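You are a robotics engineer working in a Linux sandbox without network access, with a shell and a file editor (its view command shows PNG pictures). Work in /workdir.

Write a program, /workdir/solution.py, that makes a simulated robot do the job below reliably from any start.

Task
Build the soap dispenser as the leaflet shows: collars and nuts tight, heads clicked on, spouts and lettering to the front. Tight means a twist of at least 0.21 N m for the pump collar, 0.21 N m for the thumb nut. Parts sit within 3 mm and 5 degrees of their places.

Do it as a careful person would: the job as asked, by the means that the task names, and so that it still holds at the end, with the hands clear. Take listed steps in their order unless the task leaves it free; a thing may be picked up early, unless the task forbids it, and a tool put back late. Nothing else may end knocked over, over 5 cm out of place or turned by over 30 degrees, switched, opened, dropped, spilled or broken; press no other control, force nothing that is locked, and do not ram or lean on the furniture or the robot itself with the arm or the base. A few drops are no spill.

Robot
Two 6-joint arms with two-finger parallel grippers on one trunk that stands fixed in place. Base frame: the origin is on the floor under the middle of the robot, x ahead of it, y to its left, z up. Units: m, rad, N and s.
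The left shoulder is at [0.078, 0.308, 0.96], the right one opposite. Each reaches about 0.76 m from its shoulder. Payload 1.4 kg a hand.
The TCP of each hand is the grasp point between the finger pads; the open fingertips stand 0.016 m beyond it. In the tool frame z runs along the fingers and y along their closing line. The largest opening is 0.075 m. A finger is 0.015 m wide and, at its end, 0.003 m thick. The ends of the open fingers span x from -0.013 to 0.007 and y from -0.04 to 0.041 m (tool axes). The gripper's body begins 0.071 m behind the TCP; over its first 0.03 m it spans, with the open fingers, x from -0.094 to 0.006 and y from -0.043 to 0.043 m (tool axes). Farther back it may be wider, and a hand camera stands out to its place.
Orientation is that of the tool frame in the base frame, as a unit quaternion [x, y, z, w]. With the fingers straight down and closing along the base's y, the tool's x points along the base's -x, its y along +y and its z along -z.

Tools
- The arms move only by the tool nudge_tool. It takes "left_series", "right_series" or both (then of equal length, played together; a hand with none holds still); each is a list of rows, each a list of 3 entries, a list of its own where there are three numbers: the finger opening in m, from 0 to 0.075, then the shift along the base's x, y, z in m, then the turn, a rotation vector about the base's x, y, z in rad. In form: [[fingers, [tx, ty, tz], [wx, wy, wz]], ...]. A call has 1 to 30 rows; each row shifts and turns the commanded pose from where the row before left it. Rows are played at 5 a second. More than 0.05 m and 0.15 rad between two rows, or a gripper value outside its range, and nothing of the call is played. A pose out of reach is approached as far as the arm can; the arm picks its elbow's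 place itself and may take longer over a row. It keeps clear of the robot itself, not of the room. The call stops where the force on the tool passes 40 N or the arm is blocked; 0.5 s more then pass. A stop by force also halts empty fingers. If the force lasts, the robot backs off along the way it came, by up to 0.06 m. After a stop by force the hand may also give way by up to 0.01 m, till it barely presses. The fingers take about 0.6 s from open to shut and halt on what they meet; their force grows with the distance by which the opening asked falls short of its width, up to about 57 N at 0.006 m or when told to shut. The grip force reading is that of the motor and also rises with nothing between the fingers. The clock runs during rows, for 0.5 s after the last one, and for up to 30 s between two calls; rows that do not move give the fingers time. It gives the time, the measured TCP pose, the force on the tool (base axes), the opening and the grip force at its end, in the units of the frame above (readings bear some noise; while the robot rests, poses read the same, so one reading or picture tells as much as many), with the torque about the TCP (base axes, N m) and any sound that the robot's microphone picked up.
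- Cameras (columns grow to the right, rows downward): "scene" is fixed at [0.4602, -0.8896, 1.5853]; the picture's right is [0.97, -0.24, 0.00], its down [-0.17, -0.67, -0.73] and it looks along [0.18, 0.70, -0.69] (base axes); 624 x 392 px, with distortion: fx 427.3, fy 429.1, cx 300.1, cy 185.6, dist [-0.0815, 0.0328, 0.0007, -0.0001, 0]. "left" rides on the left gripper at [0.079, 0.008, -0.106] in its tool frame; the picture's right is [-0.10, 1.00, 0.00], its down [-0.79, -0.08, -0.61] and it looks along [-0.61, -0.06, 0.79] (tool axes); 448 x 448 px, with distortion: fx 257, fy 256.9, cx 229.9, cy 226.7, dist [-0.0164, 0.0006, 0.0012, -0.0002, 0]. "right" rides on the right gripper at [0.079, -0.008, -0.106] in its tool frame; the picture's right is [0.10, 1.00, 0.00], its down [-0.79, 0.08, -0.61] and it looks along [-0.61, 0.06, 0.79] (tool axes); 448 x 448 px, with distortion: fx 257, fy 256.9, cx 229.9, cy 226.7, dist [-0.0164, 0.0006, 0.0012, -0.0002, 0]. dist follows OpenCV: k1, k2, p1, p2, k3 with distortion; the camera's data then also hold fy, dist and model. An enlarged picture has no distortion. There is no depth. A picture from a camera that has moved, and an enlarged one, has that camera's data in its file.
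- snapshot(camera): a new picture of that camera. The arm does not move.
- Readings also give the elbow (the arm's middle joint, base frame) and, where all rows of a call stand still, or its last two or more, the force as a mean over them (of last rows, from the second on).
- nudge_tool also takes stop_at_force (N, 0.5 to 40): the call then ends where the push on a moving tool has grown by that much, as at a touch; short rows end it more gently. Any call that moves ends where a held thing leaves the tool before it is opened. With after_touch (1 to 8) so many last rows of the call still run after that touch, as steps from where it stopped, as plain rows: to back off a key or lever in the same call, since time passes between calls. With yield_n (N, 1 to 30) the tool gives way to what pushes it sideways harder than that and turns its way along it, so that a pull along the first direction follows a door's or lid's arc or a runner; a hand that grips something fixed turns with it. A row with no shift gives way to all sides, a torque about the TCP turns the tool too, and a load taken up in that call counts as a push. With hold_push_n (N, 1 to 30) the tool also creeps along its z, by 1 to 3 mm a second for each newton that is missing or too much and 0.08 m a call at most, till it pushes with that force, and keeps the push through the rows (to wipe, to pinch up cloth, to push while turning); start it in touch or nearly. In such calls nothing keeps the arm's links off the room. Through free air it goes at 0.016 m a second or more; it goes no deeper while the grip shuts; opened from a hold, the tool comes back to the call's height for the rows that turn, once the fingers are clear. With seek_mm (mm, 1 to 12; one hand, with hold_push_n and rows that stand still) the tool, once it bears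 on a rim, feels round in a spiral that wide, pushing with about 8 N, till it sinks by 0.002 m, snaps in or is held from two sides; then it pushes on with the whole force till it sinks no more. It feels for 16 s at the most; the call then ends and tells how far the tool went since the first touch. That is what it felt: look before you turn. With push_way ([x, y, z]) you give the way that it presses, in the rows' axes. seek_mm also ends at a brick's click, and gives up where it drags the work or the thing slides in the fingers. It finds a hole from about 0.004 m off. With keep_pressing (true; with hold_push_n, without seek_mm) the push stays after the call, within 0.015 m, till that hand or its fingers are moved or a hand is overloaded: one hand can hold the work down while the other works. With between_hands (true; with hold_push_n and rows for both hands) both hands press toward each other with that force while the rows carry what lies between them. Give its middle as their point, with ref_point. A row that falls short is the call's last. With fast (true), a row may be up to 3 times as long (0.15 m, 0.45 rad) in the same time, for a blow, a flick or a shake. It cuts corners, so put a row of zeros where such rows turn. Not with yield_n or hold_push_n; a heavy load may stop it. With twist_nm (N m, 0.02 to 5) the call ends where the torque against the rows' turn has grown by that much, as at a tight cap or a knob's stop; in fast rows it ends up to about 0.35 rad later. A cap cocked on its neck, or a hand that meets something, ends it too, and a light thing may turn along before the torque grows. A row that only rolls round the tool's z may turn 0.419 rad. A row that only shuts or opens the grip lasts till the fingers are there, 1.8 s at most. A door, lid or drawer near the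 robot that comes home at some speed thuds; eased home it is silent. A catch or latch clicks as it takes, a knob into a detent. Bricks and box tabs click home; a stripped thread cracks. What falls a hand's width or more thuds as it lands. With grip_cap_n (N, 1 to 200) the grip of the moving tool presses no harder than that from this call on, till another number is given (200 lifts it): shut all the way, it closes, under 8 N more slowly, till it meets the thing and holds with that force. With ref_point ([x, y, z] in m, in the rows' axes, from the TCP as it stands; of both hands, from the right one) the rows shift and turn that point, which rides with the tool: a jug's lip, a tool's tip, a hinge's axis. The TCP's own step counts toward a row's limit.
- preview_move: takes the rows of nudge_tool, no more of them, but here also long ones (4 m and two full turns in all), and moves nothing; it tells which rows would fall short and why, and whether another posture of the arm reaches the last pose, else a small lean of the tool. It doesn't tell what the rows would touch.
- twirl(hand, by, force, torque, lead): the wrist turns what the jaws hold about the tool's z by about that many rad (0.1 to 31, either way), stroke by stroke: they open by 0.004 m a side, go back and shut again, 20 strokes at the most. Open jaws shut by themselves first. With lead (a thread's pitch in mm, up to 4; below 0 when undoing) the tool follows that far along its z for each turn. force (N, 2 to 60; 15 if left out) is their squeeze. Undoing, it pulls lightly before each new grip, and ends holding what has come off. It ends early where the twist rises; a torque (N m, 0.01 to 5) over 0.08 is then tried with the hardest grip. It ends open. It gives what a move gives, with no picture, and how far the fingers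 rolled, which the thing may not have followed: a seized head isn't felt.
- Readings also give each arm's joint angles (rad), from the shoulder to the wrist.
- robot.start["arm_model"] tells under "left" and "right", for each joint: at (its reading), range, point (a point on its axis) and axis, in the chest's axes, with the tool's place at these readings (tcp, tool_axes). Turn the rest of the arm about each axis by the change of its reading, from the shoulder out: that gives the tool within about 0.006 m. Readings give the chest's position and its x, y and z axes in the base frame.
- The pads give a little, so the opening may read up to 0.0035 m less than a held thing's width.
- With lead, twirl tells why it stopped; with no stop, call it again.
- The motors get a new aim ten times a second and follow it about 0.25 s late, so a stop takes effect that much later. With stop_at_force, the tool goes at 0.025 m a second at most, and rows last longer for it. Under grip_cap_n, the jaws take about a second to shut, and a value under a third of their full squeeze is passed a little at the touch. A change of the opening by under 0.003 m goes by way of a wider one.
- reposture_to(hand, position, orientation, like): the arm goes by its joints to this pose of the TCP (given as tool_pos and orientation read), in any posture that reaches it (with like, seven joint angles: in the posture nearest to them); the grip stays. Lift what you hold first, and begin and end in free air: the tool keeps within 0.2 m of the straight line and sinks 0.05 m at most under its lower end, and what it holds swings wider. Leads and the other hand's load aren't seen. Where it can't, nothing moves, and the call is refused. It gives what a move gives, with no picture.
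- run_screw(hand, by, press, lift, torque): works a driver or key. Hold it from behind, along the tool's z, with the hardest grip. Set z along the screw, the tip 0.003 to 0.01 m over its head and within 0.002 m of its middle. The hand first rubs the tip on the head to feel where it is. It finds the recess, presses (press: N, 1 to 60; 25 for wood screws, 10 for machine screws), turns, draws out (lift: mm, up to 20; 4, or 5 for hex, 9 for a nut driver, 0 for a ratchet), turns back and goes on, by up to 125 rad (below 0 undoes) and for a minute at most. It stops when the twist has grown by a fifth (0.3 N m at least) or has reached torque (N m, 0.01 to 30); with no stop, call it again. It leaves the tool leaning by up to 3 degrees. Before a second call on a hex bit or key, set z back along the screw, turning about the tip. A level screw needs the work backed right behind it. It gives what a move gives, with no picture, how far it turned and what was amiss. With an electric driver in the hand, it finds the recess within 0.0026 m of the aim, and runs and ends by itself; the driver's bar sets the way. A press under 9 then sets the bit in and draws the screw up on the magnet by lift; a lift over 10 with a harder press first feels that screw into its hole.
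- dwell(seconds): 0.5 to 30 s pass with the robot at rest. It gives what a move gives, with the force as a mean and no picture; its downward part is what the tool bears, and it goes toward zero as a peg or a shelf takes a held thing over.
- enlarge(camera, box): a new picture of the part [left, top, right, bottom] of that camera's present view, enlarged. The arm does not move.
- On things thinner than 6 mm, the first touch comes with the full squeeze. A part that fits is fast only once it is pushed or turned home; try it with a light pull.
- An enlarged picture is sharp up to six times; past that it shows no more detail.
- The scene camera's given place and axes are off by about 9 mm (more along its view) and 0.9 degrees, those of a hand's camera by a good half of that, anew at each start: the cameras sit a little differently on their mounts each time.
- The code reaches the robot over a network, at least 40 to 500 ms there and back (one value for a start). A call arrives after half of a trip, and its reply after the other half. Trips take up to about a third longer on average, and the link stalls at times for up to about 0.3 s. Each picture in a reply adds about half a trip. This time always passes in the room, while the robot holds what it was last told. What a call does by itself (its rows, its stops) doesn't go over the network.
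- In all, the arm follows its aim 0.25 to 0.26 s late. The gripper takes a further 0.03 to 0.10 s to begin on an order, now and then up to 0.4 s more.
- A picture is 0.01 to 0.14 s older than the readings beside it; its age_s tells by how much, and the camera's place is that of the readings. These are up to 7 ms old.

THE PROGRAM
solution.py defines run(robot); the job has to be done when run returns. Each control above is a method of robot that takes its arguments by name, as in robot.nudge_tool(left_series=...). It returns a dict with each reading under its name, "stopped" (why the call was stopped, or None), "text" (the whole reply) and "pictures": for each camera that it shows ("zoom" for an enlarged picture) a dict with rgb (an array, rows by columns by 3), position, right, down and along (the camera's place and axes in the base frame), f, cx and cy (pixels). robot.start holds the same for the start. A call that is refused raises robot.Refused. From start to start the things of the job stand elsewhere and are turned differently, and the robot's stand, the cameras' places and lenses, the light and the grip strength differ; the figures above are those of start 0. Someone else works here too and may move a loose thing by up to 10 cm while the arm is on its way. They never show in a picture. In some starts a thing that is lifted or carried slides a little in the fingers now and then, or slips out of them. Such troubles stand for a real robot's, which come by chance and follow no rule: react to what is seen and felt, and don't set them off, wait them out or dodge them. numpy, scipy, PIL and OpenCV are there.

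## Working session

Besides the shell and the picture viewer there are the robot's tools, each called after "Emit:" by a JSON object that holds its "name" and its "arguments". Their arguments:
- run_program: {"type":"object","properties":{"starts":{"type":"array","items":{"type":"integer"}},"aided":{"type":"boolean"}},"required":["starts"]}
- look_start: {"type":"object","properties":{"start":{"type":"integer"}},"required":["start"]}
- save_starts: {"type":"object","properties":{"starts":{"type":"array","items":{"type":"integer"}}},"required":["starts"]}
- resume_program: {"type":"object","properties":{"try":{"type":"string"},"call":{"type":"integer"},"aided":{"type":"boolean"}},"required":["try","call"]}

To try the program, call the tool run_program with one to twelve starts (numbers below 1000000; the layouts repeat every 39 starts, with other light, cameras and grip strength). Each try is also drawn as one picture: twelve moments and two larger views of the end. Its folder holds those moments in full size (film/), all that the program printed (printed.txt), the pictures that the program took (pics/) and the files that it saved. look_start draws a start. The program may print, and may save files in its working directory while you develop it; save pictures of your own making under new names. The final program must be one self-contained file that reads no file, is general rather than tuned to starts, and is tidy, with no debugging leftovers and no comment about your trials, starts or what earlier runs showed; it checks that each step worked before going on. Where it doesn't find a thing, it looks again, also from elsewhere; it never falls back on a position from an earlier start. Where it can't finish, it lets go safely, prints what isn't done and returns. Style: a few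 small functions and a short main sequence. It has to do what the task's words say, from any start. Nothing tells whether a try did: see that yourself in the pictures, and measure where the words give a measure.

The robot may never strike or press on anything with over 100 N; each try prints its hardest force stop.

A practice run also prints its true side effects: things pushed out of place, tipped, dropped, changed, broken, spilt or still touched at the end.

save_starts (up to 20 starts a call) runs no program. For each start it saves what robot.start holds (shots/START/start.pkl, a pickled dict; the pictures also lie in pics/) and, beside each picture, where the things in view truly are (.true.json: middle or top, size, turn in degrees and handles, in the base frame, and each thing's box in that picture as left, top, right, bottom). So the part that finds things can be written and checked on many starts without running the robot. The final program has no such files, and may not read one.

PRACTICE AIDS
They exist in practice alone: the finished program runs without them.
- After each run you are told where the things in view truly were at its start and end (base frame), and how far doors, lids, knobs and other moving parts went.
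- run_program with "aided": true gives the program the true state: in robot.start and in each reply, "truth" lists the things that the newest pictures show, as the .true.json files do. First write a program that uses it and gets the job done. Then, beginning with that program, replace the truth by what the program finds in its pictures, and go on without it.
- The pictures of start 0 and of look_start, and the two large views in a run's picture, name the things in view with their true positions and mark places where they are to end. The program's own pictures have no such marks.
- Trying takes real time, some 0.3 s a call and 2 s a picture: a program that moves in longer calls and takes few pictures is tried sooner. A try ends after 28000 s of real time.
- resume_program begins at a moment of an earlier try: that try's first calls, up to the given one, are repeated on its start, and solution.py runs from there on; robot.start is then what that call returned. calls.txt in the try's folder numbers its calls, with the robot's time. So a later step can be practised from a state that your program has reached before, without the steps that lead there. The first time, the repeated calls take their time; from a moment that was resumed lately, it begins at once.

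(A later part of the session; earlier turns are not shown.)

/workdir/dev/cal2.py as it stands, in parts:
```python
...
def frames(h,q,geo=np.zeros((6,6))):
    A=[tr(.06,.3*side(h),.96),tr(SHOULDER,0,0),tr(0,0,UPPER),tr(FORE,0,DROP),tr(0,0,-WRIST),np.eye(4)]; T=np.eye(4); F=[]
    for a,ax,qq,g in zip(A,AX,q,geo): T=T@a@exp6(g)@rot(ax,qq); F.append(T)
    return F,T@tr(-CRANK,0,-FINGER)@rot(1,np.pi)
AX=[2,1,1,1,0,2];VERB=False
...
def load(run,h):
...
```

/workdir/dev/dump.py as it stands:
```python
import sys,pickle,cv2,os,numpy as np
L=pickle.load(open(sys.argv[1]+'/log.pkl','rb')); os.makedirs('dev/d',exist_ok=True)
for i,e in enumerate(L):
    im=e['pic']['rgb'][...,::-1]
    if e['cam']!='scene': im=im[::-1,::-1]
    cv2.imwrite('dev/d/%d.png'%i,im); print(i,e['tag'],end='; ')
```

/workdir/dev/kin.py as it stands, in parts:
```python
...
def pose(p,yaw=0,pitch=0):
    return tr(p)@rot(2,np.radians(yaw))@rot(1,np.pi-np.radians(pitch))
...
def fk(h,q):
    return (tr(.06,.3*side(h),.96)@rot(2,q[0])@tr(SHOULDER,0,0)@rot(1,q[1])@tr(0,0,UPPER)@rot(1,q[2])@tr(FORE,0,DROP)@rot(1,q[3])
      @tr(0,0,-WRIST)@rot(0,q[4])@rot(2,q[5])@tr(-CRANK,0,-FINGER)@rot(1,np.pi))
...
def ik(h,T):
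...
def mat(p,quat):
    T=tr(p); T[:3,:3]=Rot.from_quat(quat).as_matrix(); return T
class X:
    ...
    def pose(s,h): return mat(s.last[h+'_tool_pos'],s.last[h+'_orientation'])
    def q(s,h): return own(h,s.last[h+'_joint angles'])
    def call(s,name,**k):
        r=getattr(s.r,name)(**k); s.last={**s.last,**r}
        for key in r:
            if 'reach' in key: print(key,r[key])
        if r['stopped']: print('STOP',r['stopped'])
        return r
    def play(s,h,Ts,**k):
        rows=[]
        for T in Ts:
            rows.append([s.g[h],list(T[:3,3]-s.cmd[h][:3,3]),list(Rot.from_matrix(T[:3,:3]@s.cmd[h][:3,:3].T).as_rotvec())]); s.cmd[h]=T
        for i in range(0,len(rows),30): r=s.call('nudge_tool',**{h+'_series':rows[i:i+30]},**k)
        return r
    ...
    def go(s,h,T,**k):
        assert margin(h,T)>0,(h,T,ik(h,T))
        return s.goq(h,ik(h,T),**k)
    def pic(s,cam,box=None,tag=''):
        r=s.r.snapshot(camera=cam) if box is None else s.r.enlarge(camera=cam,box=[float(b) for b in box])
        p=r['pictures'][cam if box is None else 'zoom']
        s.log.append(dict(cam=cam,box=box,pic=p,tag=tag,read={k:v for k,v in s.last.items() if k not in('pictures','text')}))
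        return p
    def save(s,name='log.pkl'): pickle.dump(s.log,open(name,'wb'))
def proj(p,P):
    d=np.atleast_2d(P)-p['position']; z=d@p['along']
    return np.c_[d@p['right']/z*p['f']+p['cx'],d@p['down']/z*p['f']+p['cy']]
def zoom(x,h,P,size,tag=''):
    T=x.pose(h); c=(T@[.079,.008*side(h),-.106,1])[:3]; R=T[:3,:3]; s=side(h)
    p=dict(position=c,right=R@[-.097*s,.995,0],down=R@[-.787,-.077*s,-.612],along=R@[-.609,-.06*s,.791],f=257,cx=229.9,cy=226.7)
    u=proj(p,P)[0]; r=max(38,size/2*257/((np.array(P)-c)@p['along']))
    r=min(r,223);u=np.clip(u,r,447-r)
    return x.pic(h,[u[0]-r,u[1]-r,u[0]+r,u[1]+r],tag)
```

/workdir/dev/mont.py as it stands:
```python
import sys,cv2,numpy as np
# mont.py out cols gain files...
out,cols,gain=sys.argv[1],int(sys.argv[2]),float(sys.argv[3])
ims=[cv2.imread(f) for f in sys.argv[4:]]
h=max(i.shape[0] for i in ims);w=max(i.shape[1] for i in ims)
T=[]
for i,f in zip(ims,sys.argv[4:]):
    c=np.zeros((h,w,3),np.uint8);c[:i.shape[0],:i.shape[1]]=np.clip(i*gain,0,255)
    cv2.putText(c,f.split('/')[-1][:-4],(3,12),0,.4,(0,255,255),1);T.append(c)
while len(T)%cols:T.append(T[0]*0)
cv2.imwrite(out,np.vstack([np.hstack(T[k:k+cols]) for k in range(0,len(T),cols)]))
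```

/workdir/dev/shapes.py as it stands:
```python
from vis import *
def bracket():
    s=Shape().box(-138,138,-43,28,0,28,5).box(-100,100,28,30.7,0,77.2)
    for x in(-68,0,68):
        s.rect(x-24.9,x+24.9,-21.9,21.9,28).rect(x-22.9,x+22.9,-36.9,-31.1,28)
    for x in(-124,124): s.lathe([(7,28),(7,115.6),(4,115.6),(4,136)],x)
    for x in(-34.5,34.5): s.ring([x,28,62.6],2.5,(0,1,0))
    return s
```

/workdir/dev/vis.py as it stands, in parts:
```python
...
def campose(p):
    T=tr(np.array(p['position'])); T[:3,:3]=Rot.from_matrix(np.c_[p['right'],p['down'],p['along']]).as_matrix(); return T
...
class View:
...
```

View /workdir/dev/v.png

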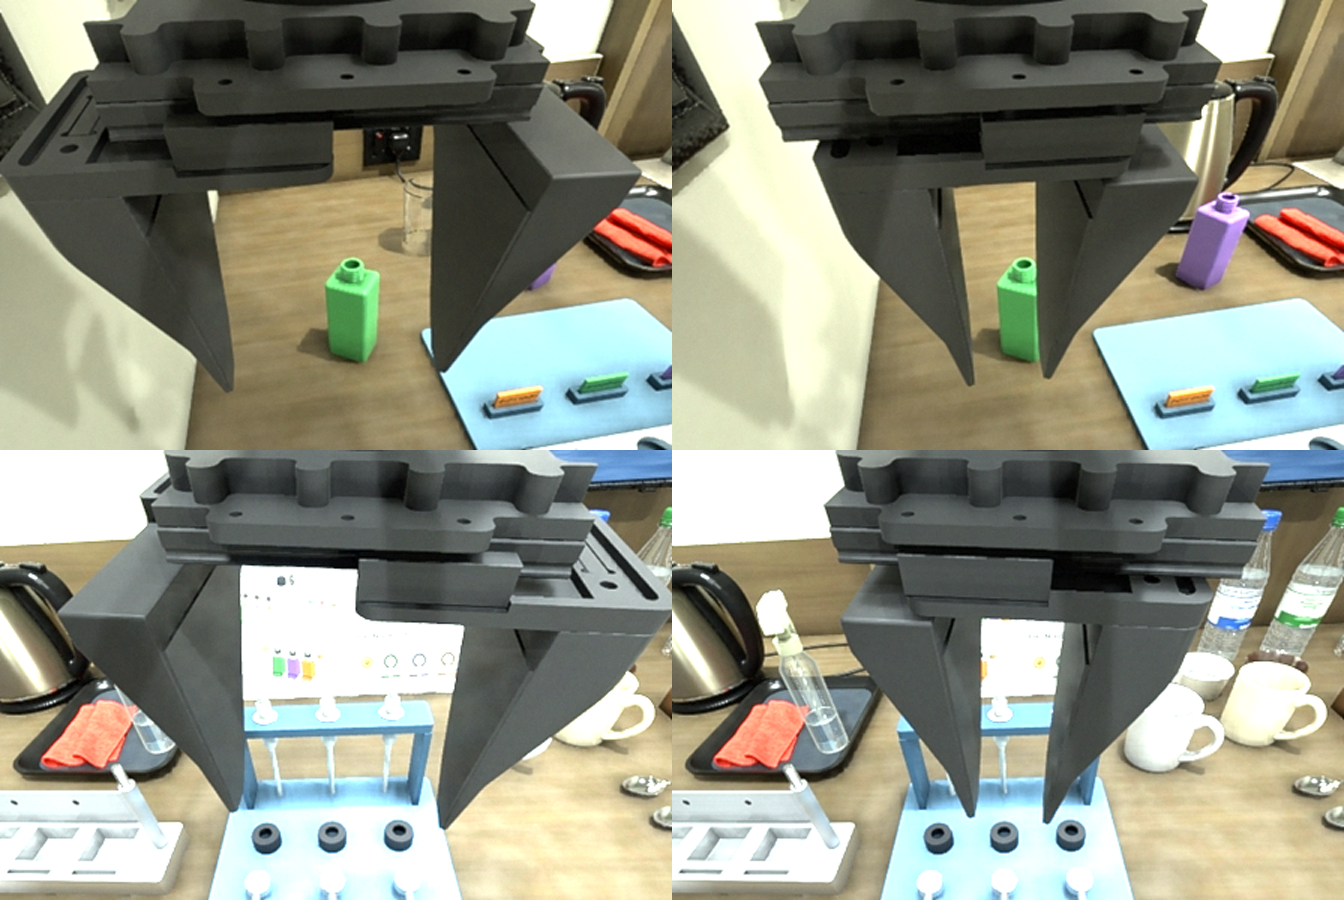

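```bash
cd /workdir; cat > dev/e5.py <<'E'
def run(robot):
    x=X(robot); R='right';L='left'
    x.go(R,pose([.34,-.08,1.05],0,30)); x.go(L,pose([.33,.12,1.0],-85,50),hold=3)
    zoom(x,L,(x.pose(R)@[-.02,0,-.04,1])[:3],.24,'g')
    x.go(L,pose([.33,.08,1.07],-85,38),hold=3)
    x.go(R,pose([.34,-.08,.97],0,0),hold=3)
    zoom(x,L,(x.pose(R)@[-.0,0,-.07,1])[:3],.3,'g')
    zoom(x,L,(x.pose(R)@[-.02,0,-.02,1])[:3],.14,'g')
    x.go(R,pose([.34,-.08,.97],90,0),hold=3)
    zoom(x,L,(x.pose(R)@[-.06,0,-.04,1])[:3],.2,'g')
    x.go(R,pose([.34,-.08,.97],0,0),hold=3)
    for h in (R,):
        P=(x.pose(h)@[-.0,0,-.06,1])[:3]; u=proj(robot.start['pictures']['scene'],P)[0]
        x.pic('scene',[u[0]-96,u[1]-60,u[0]+96,u[1]+60],'g')
    x.go(L,pose([.3,.4,1.0],0,10))
    x.go(R,pose([.42,-.6,.95],-30,35)); x.g[R]=0
    def show(t):
        r=x.last; print(t,'%.1f'%r['time'],np.round((ik(R,x.cmd[R])-x.q(R))*1e3).astype(int),np.round((x.pose(R)-x.cmd[R])[:3,3]*1e3,1),r['right_force'],r['right_ft_torque'],'z',r['right_tool_pos'][2])
    for ease in (0,1):
      for tgt in (pose([.42,-.6,.85],-30,35),pose([.38,-.5,.95],10,20)):
        q0=ik(R,x.cmd[R]);q1=ik(R,tgt);n=9;t=np.arange(1,n+1)/n
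        if ease: t=t*t*(3-2*t)
        x.play(R,[fk(R,q0+(q1-q0)*k) for k in t]); show('e%d'%ease)
        for i in range(2): x.call('dwell',seconds=.5); show('  ')
    x.go(R,pose([.42,-.6,.85],-30,35)); x.go(R,pose([.42,-.6,.79],-30,35))
    for z in np.arange(.775,.70,-.005):
        x.go(R,pose([.42,-.6,z],-30,35),hold=2); show('p')
        if abs(x.last['right_force'][2])>25 or x.last['stopped']: break
    x.go(R,pose([.42,-.6,.85],-30,35))
    x.save()
E
cat dev/kin.py dev/e5.py > solution.py
```

```text
(no output)
```

Emit:
{"name": "run_program", "arguments": {"starts": [10]}}

```text
start 10: the program ran to its end; ended at 61 s after 40 calls; force stops 0; side effects: none; picture: runs/007_start10/film.png
truly, at the start (base frame, m): dispenser bracket middle [0.404, -0.077, 0.818], turned -106.0 degrees; shampoo plate middle [0.478, 0.225, 0.773], turned -90.0 degrees; shampoo refill middle [0.54, 0.186, 0.82], turned 48.0 degrees; pump insert middle [0.595, -0.323, 0.831], turned -90.0 degrees; conditioner plate middle [0.478, 0.135, 0.773], turned -90.0 degrees; conditioner refill middle [0.7, 0.342, 0.812], turned -32.0 degrees; pump insert middle [0.595, -0.385, 0.831], turned -90.0 degrees; body wash plate middle [0.478, 0.315, 0.773], turned -90.0 degrees; body wash refill middle [0.652, 0.243, 0.812], turned 165.0 degrees; pump insert middle [0.595, -0.447, 0.831], turned -90.0 degrees; lock bar middle [0.403, 0.225, 0.77], turned -90.0 degrees; pump collar middle [0.528, -0.315, 0.766], turned -90.0 degrees; pump head middle [0.457, -0.315, 0.768], turned -90.0 degrees; pump collar middle [0.528, -0.385, 0.766], turned -90.0 degrees; pump head middle [0.457, -0.385, 0.768], turned -90.0 degrees; pump collar middle [0.528, -0.455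, 0.766], turned -90.0 degrees
truly, at the end (base frame, m): dispenser bracket middle [0.404, -0.077, 0.818], turned -106.0 degrees; shampoo plate middle [0.478, 0.225, 0.773], turned -90.0 degrees; shampoo refill middle [0.54, 0.186, 0.82], turned 48.0 degrees; pump insert middle [0.595, -0.323, 0.831], turned -90.0 degrees; conditioner plate middle [0.478, 0.135, 0.773], turned -90.0 degrees; conditioner refill middle [0.7, 0.342, 0.812], turned -32.0 degrees; pump insert middle [0.595, -0.385, 0.831], turned -90.0 degrees; body wash plate middle [0.478, 0.315, 0.773], turned -90.0 degrees; body wash refill middle [0.652, 0.243, 0.812], turned 165.0 degrees; pump insert middle [0.595, -0.447, 0.831], turned -90.0 degrees; lock bar middle [0.403, 0.225, 0.77], turned -90.0 degrees; pump collar middle [0.528, -0.315, 0.766], turned -90.0 degrees; pump head middle [0.457, -0.315, 0.768], turned -90.0 degrees; pump collar middle [0.528, -0.385, 0.766], turned -90.0 degrees; pump head middle [0.457, -0.385, 0.768], turned -90.0 degrees; pump collar middle [0.528, -0.455, 0.766], turned -90.0 degrees
e0 27.2 [  5  23   8 -26  16  11] [-3.5 -2.5 10.1] [0.3, -0.7, 2.5] [0.04, 0.07, -0.08] z 0.8601
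   28.2 [  4  22   8 -12  16  11] [-1.1 -4.6 11.3] [0.0, -1.2, 2.4] [0.06, 0.08, -0.06] z 0.8613
   29.3 [  4  22   7 -12  16   9] [-1.1 -4.5 11.1] [-0.6, 0.0, 2.4] [0.04, 0.09, -0.07] z 0.8611
e0 31.7 [  3 -21 -23  40  18  31] [ -0.2  -3.9 -13.4] [0.2, -0.5, -2.7] [-0.12, 0.0, -0.07] z 0.9366
   32.8 [  3 -20 -23  24  16  17] [ -2.6  -2.2 -13.5] [0.3, 0.1, -2.6] [-0.04, -0.01, -0.12] z 0.9365
   33.8 [  3 -20 -23  24  14  17] [ -2.5  -2.2 -13.3] [0.1, -1.7, -2.3] [-0.07, -0.02, -0.08] z 0.9367
e1 36.3 [-10  22  15 -26  -7 -21] [ 4.2  2.8 12.1] [0.8, -0.1, 2.9] [0.05, 0.06, 0.08] z 0.8621
   37.4 [ -9  22  15 -19  -5 -14] [ 5.5  1.7 12.7] [0.2, -0.6, 2.8] [0.05, 0.08, 0.09] z 0.8627
   38.5 [ -9  22  15 -19  -5 -14] [ 5.4  1.7 12.5] [-0.4, 0.1, 2.0] [0.07, 0.09, 0.08] z 0.8625
e1 40.8 [  5 -20 -28  30  16  22] [ -3.2  -2.4 -14.7] [0.2, -1.2, -2.4] [-0.09, -0.01, -0.09] z 0.9353
   41.9 [  5 -20 -28  24  14  15] [ -3.9  -1.8 -14.5] [0.6, -0.6, -3.3] [-0.11, -0.05, -0.07] z 0.9355
   43.0 [  5 -20 -28  24  14  15] [ -3.8  -1.8 -14.3] [-0.1, -0.3, -3.1] [-0.1, -0.02, -0.07] z 0.9357
p 46.9 [ -5  21   7 -17  -7 -10] [ 4.4  0.2 10.1] [-0.6, -0.6, 2.0] [0.06, 0.02, 0.09] z 0.7851
p 48.1 [ -5  23  10 -17  -7 -10] [ 5.4 -0.9 11.9] [0.9, -0.4, 3.1] [0.1, 0.07, 0.07] z 0.7819
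p 49.2 [ -3  22  12 -19  -7 -10] [ 5.3 -1.  11.7] [0.0, -0.5, 3.0] [0.07, 0.06, 0.08] z 0.7767
p 50.5 [ -3  22  14 -16  -7 -10] [ 6.4 -2.1 12.4] [-0.1, -1.0, 3.6] [0.1, 0.06, 0.06] z 0.7724
p 51.6 [ -3  25  12 -19  -7 -10] [ 5.6 -1.4 12.8] [-0.3, 0.8, 3.7] [0.05, 0.09, 0.06] z 0.7678
p 52.8 [ -3  37  13 -32  -7 -10] [ 5.7 -1.4 17.4] [-1.7, 0.9, 7.3] [0.07, 0.09, 0.08] z 0.7674
p 53.9 [ -3  51  12 -46  -7 -10] [ 5.7 -1.6 22. ] [-3.8, 2.1, 11.5] [0.07, 0.15, 0.09] z 0.767
p 55.1 [ -3  63  13 -58  -7 -10] [ 5.8 -1.5 26.6] [-5.4, 4.2, 13.2] [0.11, 0.12, 0.05] z 0.7666
p 56.3 [ -3  78  13 -71  -7 -10] [ 5.8 -1.6 31.1] [-7.0, 5.7, 17.3] [0.08, 0.18, 0.08] z 0.7661
p 57.5 [ -3  91  12 -85  -7  -8] [ 5.8 -1.6 35.7] [-9.4, 6.3, 19.9] [0.16, 0.18, 0.08] z 0.7657
p 58.7 [ -2 104  12 -97  -7  -8] [ 5.5 -2.  40.2] [-11.2, 8.6, 24.2] [0.11, 0.2, 0.06] z 0.7652
p 59.8 [  -3  117   11 -110   -7   -7] [ 5.8 -1.8 44.8] [-13.8, 9.7, 26.3] [0.12, 0.2, 0.09] z 0.7648
```

```bash
cd /workdir; head -12 runs/007_start10/printed.txt | sed 's/  */ /g'; python3 dev/dump.py runs/007_start10; cd dev/d;  python3 ../mont.py ../v.png 3 2 0.png 1.png 2.png 3.png 4.png
```

```text
e0 27.2 [ 5 23 8 -26 16 11] [-3.5 -2.5 10.1] [0.3, -0.7, 2.5] [0.04, 0.07, -0.08] z 0.8601
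 28.2 [ 4 22 8 -12 16 11] [-1.1 -4.6 11.3] [0.0, -1.2, 2.4] [0.06, 0.08, -0.06] z 0.8613
 29.3 [ 4 22 7 -12 16 9] [-1.1 -4.5 11.1] [-0.6, 0.0, 2.4] [0.04, 0.09, -0.07] z 0.8611
e0 31.7 [ 3 -21 -23 40 18 31] [ -0.2 -3.9 -13.4] [0.2, -0.5, -2.7] [-0.12, 0.0, -0.07] z 0.9366
 32.8 [ 3 -20 -23 24 16 17] [ -2.6 -2.2 -13.5] [0.3, 0.1, -2.6] [-0.04, -0.01, -0.12] z 0.9365
 33.8 [ 3 -20 -23 24 14 17] [ -2.5 -2.2 -13.3] [0.1, -1.7, -2.3] [-0.07, -0.02, -0.08] z 0.9367
e1 36.3 [-10 22 15 -26 -7 -21] [ 4.2 2.8 12.1] [0.8, -0.1, 2.9] [0.05, 0.06, 0.08] z 0.8621
 37.4 [ -9 22 15 -19 -5 -14] [ 5.5 1.7 12.7] [0.2, -0.6, 2.8] [0.05, 0.08, 0.09] z 0.8627
 38.5 [ -9 22 15 -19 -5 -14] [ 5.4 1.7 12.5] [-0.4, 0.1, 2.0] [0.07, 0.09, 0.08] z 0.8625
e1 40.8 [ 5 -20 -28 30 16 22] [ -3.2 -2.4 -14.7] [0.2, -1.2, -2.4] [-0.09, -0.01, -0.09] z 0.9353
 41.9 [ 5 -20 -28 24 14 15] [ -3.9 -1.8 -14.5] [0.6, -0.6, -3.3] [-0.11, -0.05, -0.07] z 0.9355
 43.0 [ 5 -20 -28 24 14 15] [ -3.8 -1.8 -14.3] [-0.1, -0.3, -3.1] [-0.1, -0.02, -0.07] z 0.9357
0 g; 1 g; 2 g; 3 g; 4 g; 
```

View /workdir/dev/v.png

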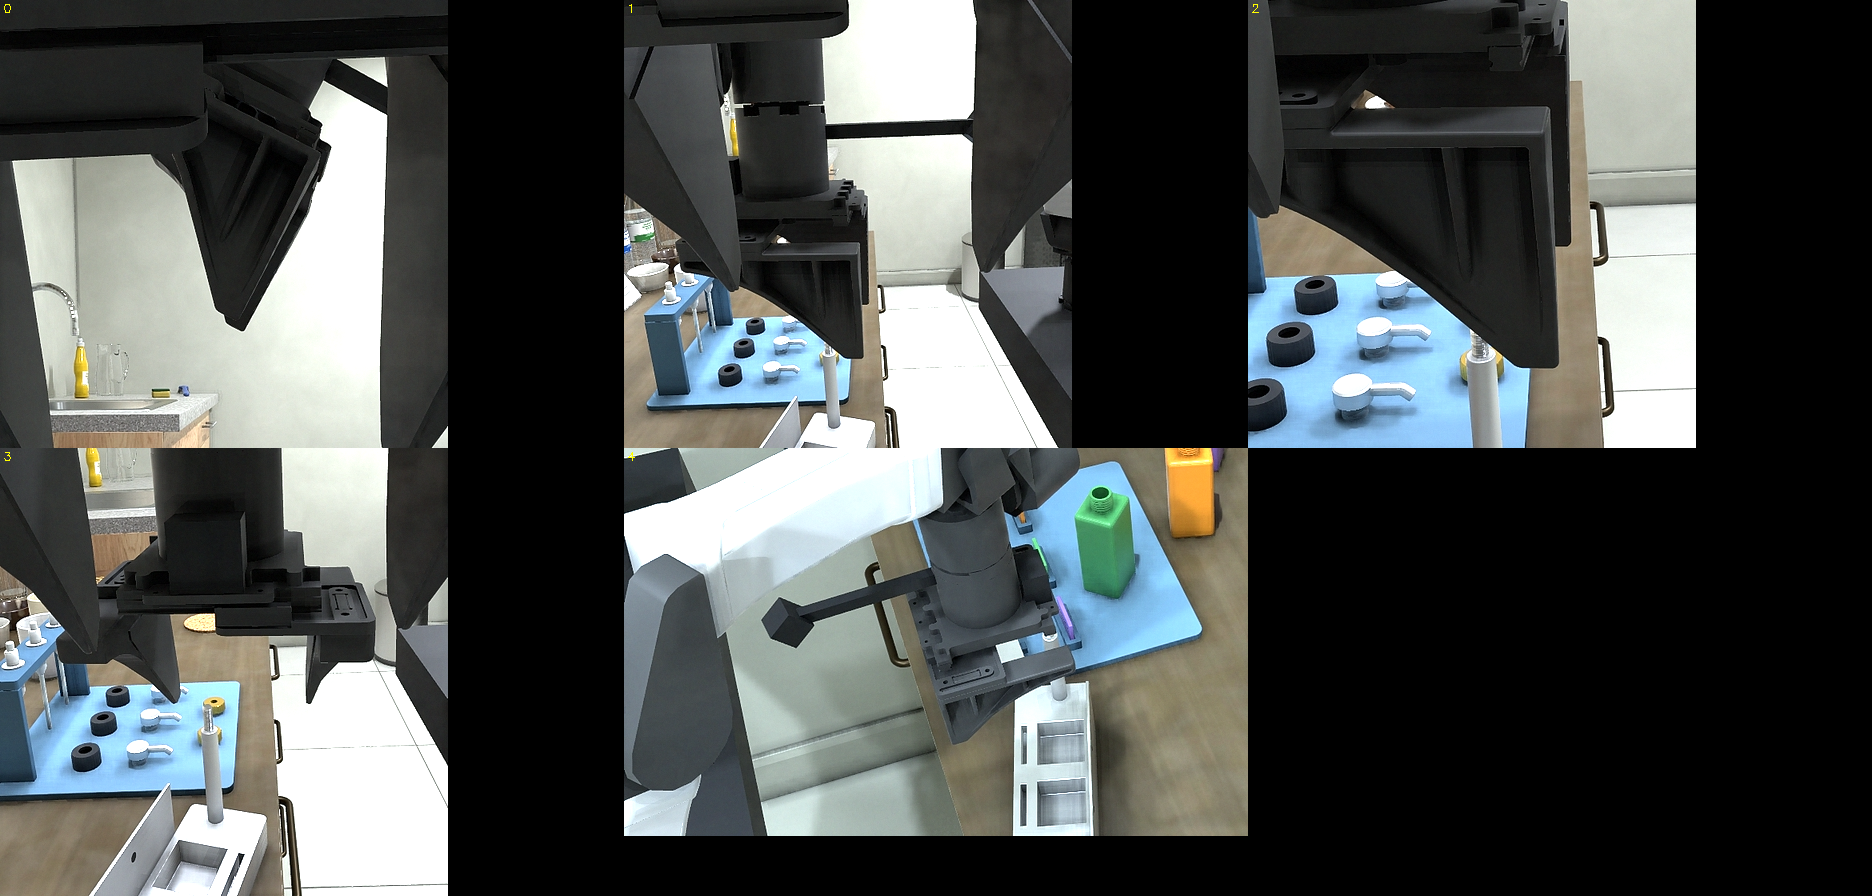

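```bash
cd /workdir/dev; cat > t.py <<'E'
from cal2 import *
np.set_printoptions(precision=2)
def jacq(h,q):
    F,T=frames(h,q); return np.array([np.r_[np.cross(F[j][:3,AX[j]],T[:3,3]-F[j][:3,3]),F[j][:3,AX[j]]] for j in range(6)]).T
A=[];b=[]
for run in('006_start18','006_start10','006_start6'):
  for h in('left','right'):
    B,O,M=load(run,h)
    for o in O:
        A.append(-inv(jacq(h,o['q']).T)*(ik(h,o['cmd'])-o['q'])); b.append(np.r_[o['read'][h+'_force'],o['read'][h+'_ft_torque']])
A=np.array(A);b=np.array(b)
for sl in (slice(0,3),slice(3,6)):
    k=np.linalg.lstsq(A[:,sl].reshape(-1,6),b[:,sl].ravel(),rcond=None)[0]; print(k,(A@k-b).std(0),b.std(0))
q=ik('right',pose([.425,-.6015,.766],-30,35)); print(q); J=jacq('right',q); print(J.T@np.r_[-12,8.5,22.5,.05,.12,.02],np.array([0,92,-1,-91,0,3]))
# finger pictures at 3x
ims=[]
for run in('006_start18','006_start10','006_start6'):
    L=pickle.load(open(f'/workdir/runs/{run}/log.pkl','rb')); F=[e for e in L[1:] if e['tag']=='finger']
    for e in F[0],F[4]:
        h=e['cam']; v=View(e['pic']); Tt=mat(e['read'][h+'_tool_pos'],e['read'][h+'_orientation']); Mm=inv(Tt)@campose(v.p)
        print(h,Mm[:3,3]*1e3,v.px(app(inv(Mm),[[.007,.0375,.016],[-.008,.0375,.016],[.007,-.0375,.016],[-.008,-.0375,.016]])).ravel())
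E
python3 t.py | sed 's/  */ /g;s/array//g'
```

```text
[16.66 45.02 8.47 10.83 7.01 2.16] [1.86 1.65 1.53 0.94 1.19 0.4 ] [4.79 4.07 2.64 0.07 0.07 0.07]
[-1.66 0.55 -0.52 2.09 2.87 2.34] [4.75 4.04 2.56 0.04 0.04 0.03] [4.79 4.07 2.64 0.07 0.07 0.07]
[-0.71 0.7 0.3 -1.6 0.11 0.16]
[-0.5 -7.24 -0.46 1.12 0.04 -0.03] [ 0 92 -1 -91 0 3]
left [ 78.43 7.16 -106.4 ] [297.6 190.51 295.9 212.9 164.66 201.65 170.98 222.72]
right [ 79.63 -7.68 -107.01] [296.44 202.82 290.1 223.63 164.7 191.49 166.26 213.61]
left [ 78.59 7.07 -106.8 ] [297.46 190.39 295.83 212.72 164.96 201.89 171.29 222.88]
right [ 79.45 -7.8 -106.99] [296.61 202.6 290.27 223.44 164.76 191.39 166.33 213.54]
left [ 79.06 8.6 -106.53] [294.45 191.33 292.92 213.56 162.11 202.37 168.55 223.31]
right [ 79.63 -7.97 -107.14] [296.5 202.52 290.16 223.31 164.86 191.36 166.42 213.47]
```

```bash
cd /workdir && ls -la dev runs && cat dev/kin.py
```

```text
dev:
total 13676
drwxr-xr-x 3 agent agent    4096 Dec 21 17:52 .
drwxr-xr-x 7 agent agent    4096 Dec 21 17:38 ..
-rw-r--r-- 1 agent agent    1730 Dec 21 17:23 base0.py
-rw-r--r-- 1 agent agent    1379 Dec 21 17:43 cal.py
-rw-r--r-- 1 agent agent    3275 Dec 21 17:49 cal2.py
drwxr-xr-x 2 agent agent    4096 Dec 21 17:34 d
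-rw-r--r-- 1 agent agent     288 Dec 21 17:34 dump.py
-rw-r--r-- 1 agent agent     911 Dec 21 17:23 e1.py
-rw-r--r-- 1 agent agent     507 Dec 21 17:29 e2.py
-rw-r--r-- 1 agent agent    1850 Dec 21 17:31 e3.py
-rw-r--r-- 1 agent agent    1107 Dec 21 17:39 e4.py
-rw-r--r-- 1 agent agent    1620 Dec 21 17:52 e5.py
-rw-r--r-- 1 agent agent    4117 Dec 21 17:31 kin.py
-rw-r--r-- 1 agent agent    1432 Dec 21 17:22 kin0.py
-rw-r--r-- 1 agent agent 3461548 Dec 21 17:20 leaf.png
-rw-r--r-- 1 agent agent    1037 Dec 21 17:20 leaf.py
-rw-r--r-- 1 agent agent 2098087 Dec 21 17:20 m0.png
-rw-r--r-- 1 agent agent 2091641 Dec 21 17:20 m12.png
-rw-r--r-- 1 agent agent  708100 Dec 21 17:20 m18.png
-rw-r--r-- 1 agent agent 2202111 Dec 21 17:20 m6.png
-rw-r--r-- 1 agent agent     544 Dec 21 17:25 mont.py
-rw-r--r-- 1 agent agent     280 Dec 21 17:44 o.txt
-rw-r--r-- 1 agent agent     350 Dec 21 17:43 shapes.py
-rw-r--r-- 1 agent agent    1246 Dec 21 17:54 t.py
-rw-r--r-- 1 agent agent     743 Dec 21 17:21 tr.py
-rw-r--r-- 1 agent agent 1229125 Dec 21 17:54 v.png
-rw-r--r-- 1 agent agent 2098305 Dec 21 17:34 v2.png
-rw-r--r-- 1 agent agent    8725 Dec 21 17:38 vis.py

runs:
total 52
drwxr-xr-x 13 agent agent 4096 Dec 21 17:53 .
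drwxr-xr-x  7 agent agent 4096 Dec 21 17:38 ..
drwxr-xr-x  4 agent agent 4096 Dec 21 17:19 002_start0
drwxr-xr-x  4 agent agent 4096 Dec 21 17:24 003_start0
drwxr-xr-x  4 agent agent 4096 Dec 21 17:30 004_start12
drwxr-xr-x  4 agent agent 4096 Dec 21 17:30 004_start18
drwxr-xr-x  4 agent agent 4096 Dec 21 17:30 004_start2
drwxr-xr-x  4 agent agent 4096 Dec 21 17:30 004_start4
drwxr-xr-x  4 agent agent 4096 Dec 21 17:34 005_start12
drwxr-xr-x  4 agent agent 4096 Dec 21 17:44 006_start10
drwxr-xr-x  4 agent agent 4096 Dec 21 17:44 006_start18
drwxr-xr-x  4 agent agent 4096 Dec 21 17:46 006_start6
drwxr-xr-x  4 agent agent 4096 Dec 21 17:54 007_start10
import numpy as np, cv2, pickle, time
from scipy.spatial.transform import Rotation as Rot
np.set_printoptions(precision=4,suppress=True,linewidth=200)
UPPER, FORE, DROP, WRIST, CRANK, FINGER, SHOULDER = .264, .245, .06, .074, .044, .1663, .02
def rot(axis,a):
    c,s=np.cos(a),np.sin(a); T=np.eye(4); i,j=(axis+1)%3,(axis+2)%3
    T[i,i]=T[j,j]=c; T[i,j]=-s; T[j,i]=s; return T
def tr(*p):
    T=np.eye(4); T[:3,3]=p[0] if len(p)==1 else p; return T
def pose(p,yaw=0,pitch=0):
    return tr(p)@rot(2,np.radians(yaw))@rot(1,np.pi-np.radians(pitch))
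def side(h): return 1 if h=='left' else -1
def fk(h,q):
    return (tr(.06,.3*side(h),.96)@rot(2,q[0])@tr(SHOULDER,0,0)@rot(1,q[1])@tr(0,0,UPPER)@rot(1,q[2])@tr(FORE,0,DROP)@rot(1,q[3])
      @tr(0,0,-WRIST)@rot(0,q[4])@rot(2,q[5])@tr(-CRANK,0,-FINGER)@rot(1,np.pi))
def own(h,j):
    s=side(h); return np.array([-s*j[0],j[1],j[3]-np.pi/2,j[4]-np.pi/2,s*(j[5]-np.pi/2),s*j[6]])
def limits(h):
    a=own(h,[-2.58309,-1.53589,0,.03491,-1.53589,.03491,-2.05949]); b=own(h,[3.01942,2.05949,0,3.05433,1.53589,3.10669,2.05949])
    return np.minimum(a,b),np.maximum(a,b)
def ik(h,T):
    w=(T@[-CRANK,0,-FINGER,1])[:3]-[.06,.3*side(h),.96]
    a=np.arctan2(w[1],w[0])
    M=(rot(2,-a)@T@rot(1,np.pi))[:3,:3]
    th=np.arctan2(M[0,2],M[2,2]); q4=-np.arcsin(M[1,2]); q5=np.arctan2(M[1,0],M[1,1])
    r=np.hypot(w[0],w[1])-SHOULDER+WRIST*np.sin(th); z=w[2]+WRIST*np.cos(th)
    L=np.hypot(FORE,DROP); c=(r*r+z*z-UPPER**2-L*L)/(2*UPPER*L)
    if abs(c)>1: return None
    e=np.arccos(c); q1=np.arctan2(r,z)-np.arctan2(L*np.sin(e),UPPER+L*c); q2=e-np.arctan2(FORE,DROP)
    return np.array([a,q1,q2,th-q1-q2,q4,q5])
def margin(h,T):
    q=ik(h,T)
    if q is None: return -1
    lo,hi=limits(h); lo[2]=-np.arctan2(FORE,DROP)
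    return min((q-lo).min(),(hi-q).min())
def mat(p,quat):
    T=tr(p); T[:3,:3]=Rot.from_quat(quat).as_matrix(); return T
class X:
    def __init__(s,robot):
        s.r=robot; s.last=robot.start; s.log=[]; s.g={'left':.075,'right':.075}
        s.cmd={h:s.pose(h) for h in s.g}
    def pose(s,h): return mat(s.last[h+'_tool_pos'],s.last[h+'_orientation'])
    def q(s,h): return own(h,s.last[h+'_joint angles'])
    def call(s,name,**k):
        r=getattr(s.r,name)(**k); s.last={**s.last,**r}
        for key in r:
            if 'reach' in key: print(key,r[key])
        if r['stopped']: print('STOP',r['stopped'])
        return r
    def play(s,h,Ts,**k):
        rows=[]
        for T in Ts:
            rows.append([s.g[h],list(T[:3,3]-s.cmd[h][:3,3]),list(Rot.from_matrix(T[:3,:3]@s.cmd[h][:3,:3].T).as_rotvec())]); s.cmd[h]=T
        for i in range(0,len(rows),30): r=s.call('nudge_tool',**{h+'_series':rows[i:i+30]},**k)
        return r
    def goq(s,h,q,n=1,hold=0,**k):
        q0=ik(h,s.cmd[h])
        while True:
            Ts=[fk(h,q0+(q-q0)*i/n) for i in range(n+1)]
            if all(np.linalg.norm(a[:3,3]-b[:3,3])<.045 and Rot.from_matrix(a[:3,:3]@b[:3,:3].T).magnitude()<.14 for a,b in zip(Ts,Ts[1:])): break
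            n+=1
        return s.play(h,Ts[1:]+Ts[-1:]*hold,**k)
    def go(s,h,T,**k):
        assert margin(h,T)>0,(h,T,ik(h,T))
        return s.goq(h,ik(h,T),**k)
    def pic(s,cam,box=None,tag=''):
        r=s.r.snapshot(camera=cam) if box is None else s.r.enlarge(camera=cam,box=[float(b) for b in box])
        p=r['pictures'][cam if box is None else 'zoom']
        s.log.append(dict(cam=cam,box=box,pic=p,tag=tag,read={k:v for k,v in s.last.items() if k not in('pictures','text')}))
        return p
    def save(s,name='log.pkl'): pickle.dump(s.log,open(name,'wb'))
def proj(p,P):
    d=np.atleast_2d(P)-p['position']; z=d@p['along']
    return np.c_[d@p['right']/z*p['f']+p['cx'],d@p['down']/z*p['f']+p['cy']]
def zoom(x,h,P,size,tag=''):
    T=x.pose(h); c=(T@[.079,.008*side(h),-.106,1])[:3]; R=T[:3,:3]; s=side(h)
    p=dict(position=c,right=R@[-.097*s,.995,0],down=R@[-.787,-.077*s,-.612],along=R@[-.609,-.06*s,.791],f=257,cx=229.9,cy=226.7)
    u=proj(p,P)[0]; r=max(38,size/2*257/((np.array(P)-c)@p['along']))
    r=min(r,223);u=np.clip(u,r,447-r)
    return x.pic(h,[u[0]-r,u[1]-r,u[0]+r,u[1]+r],tag)
```

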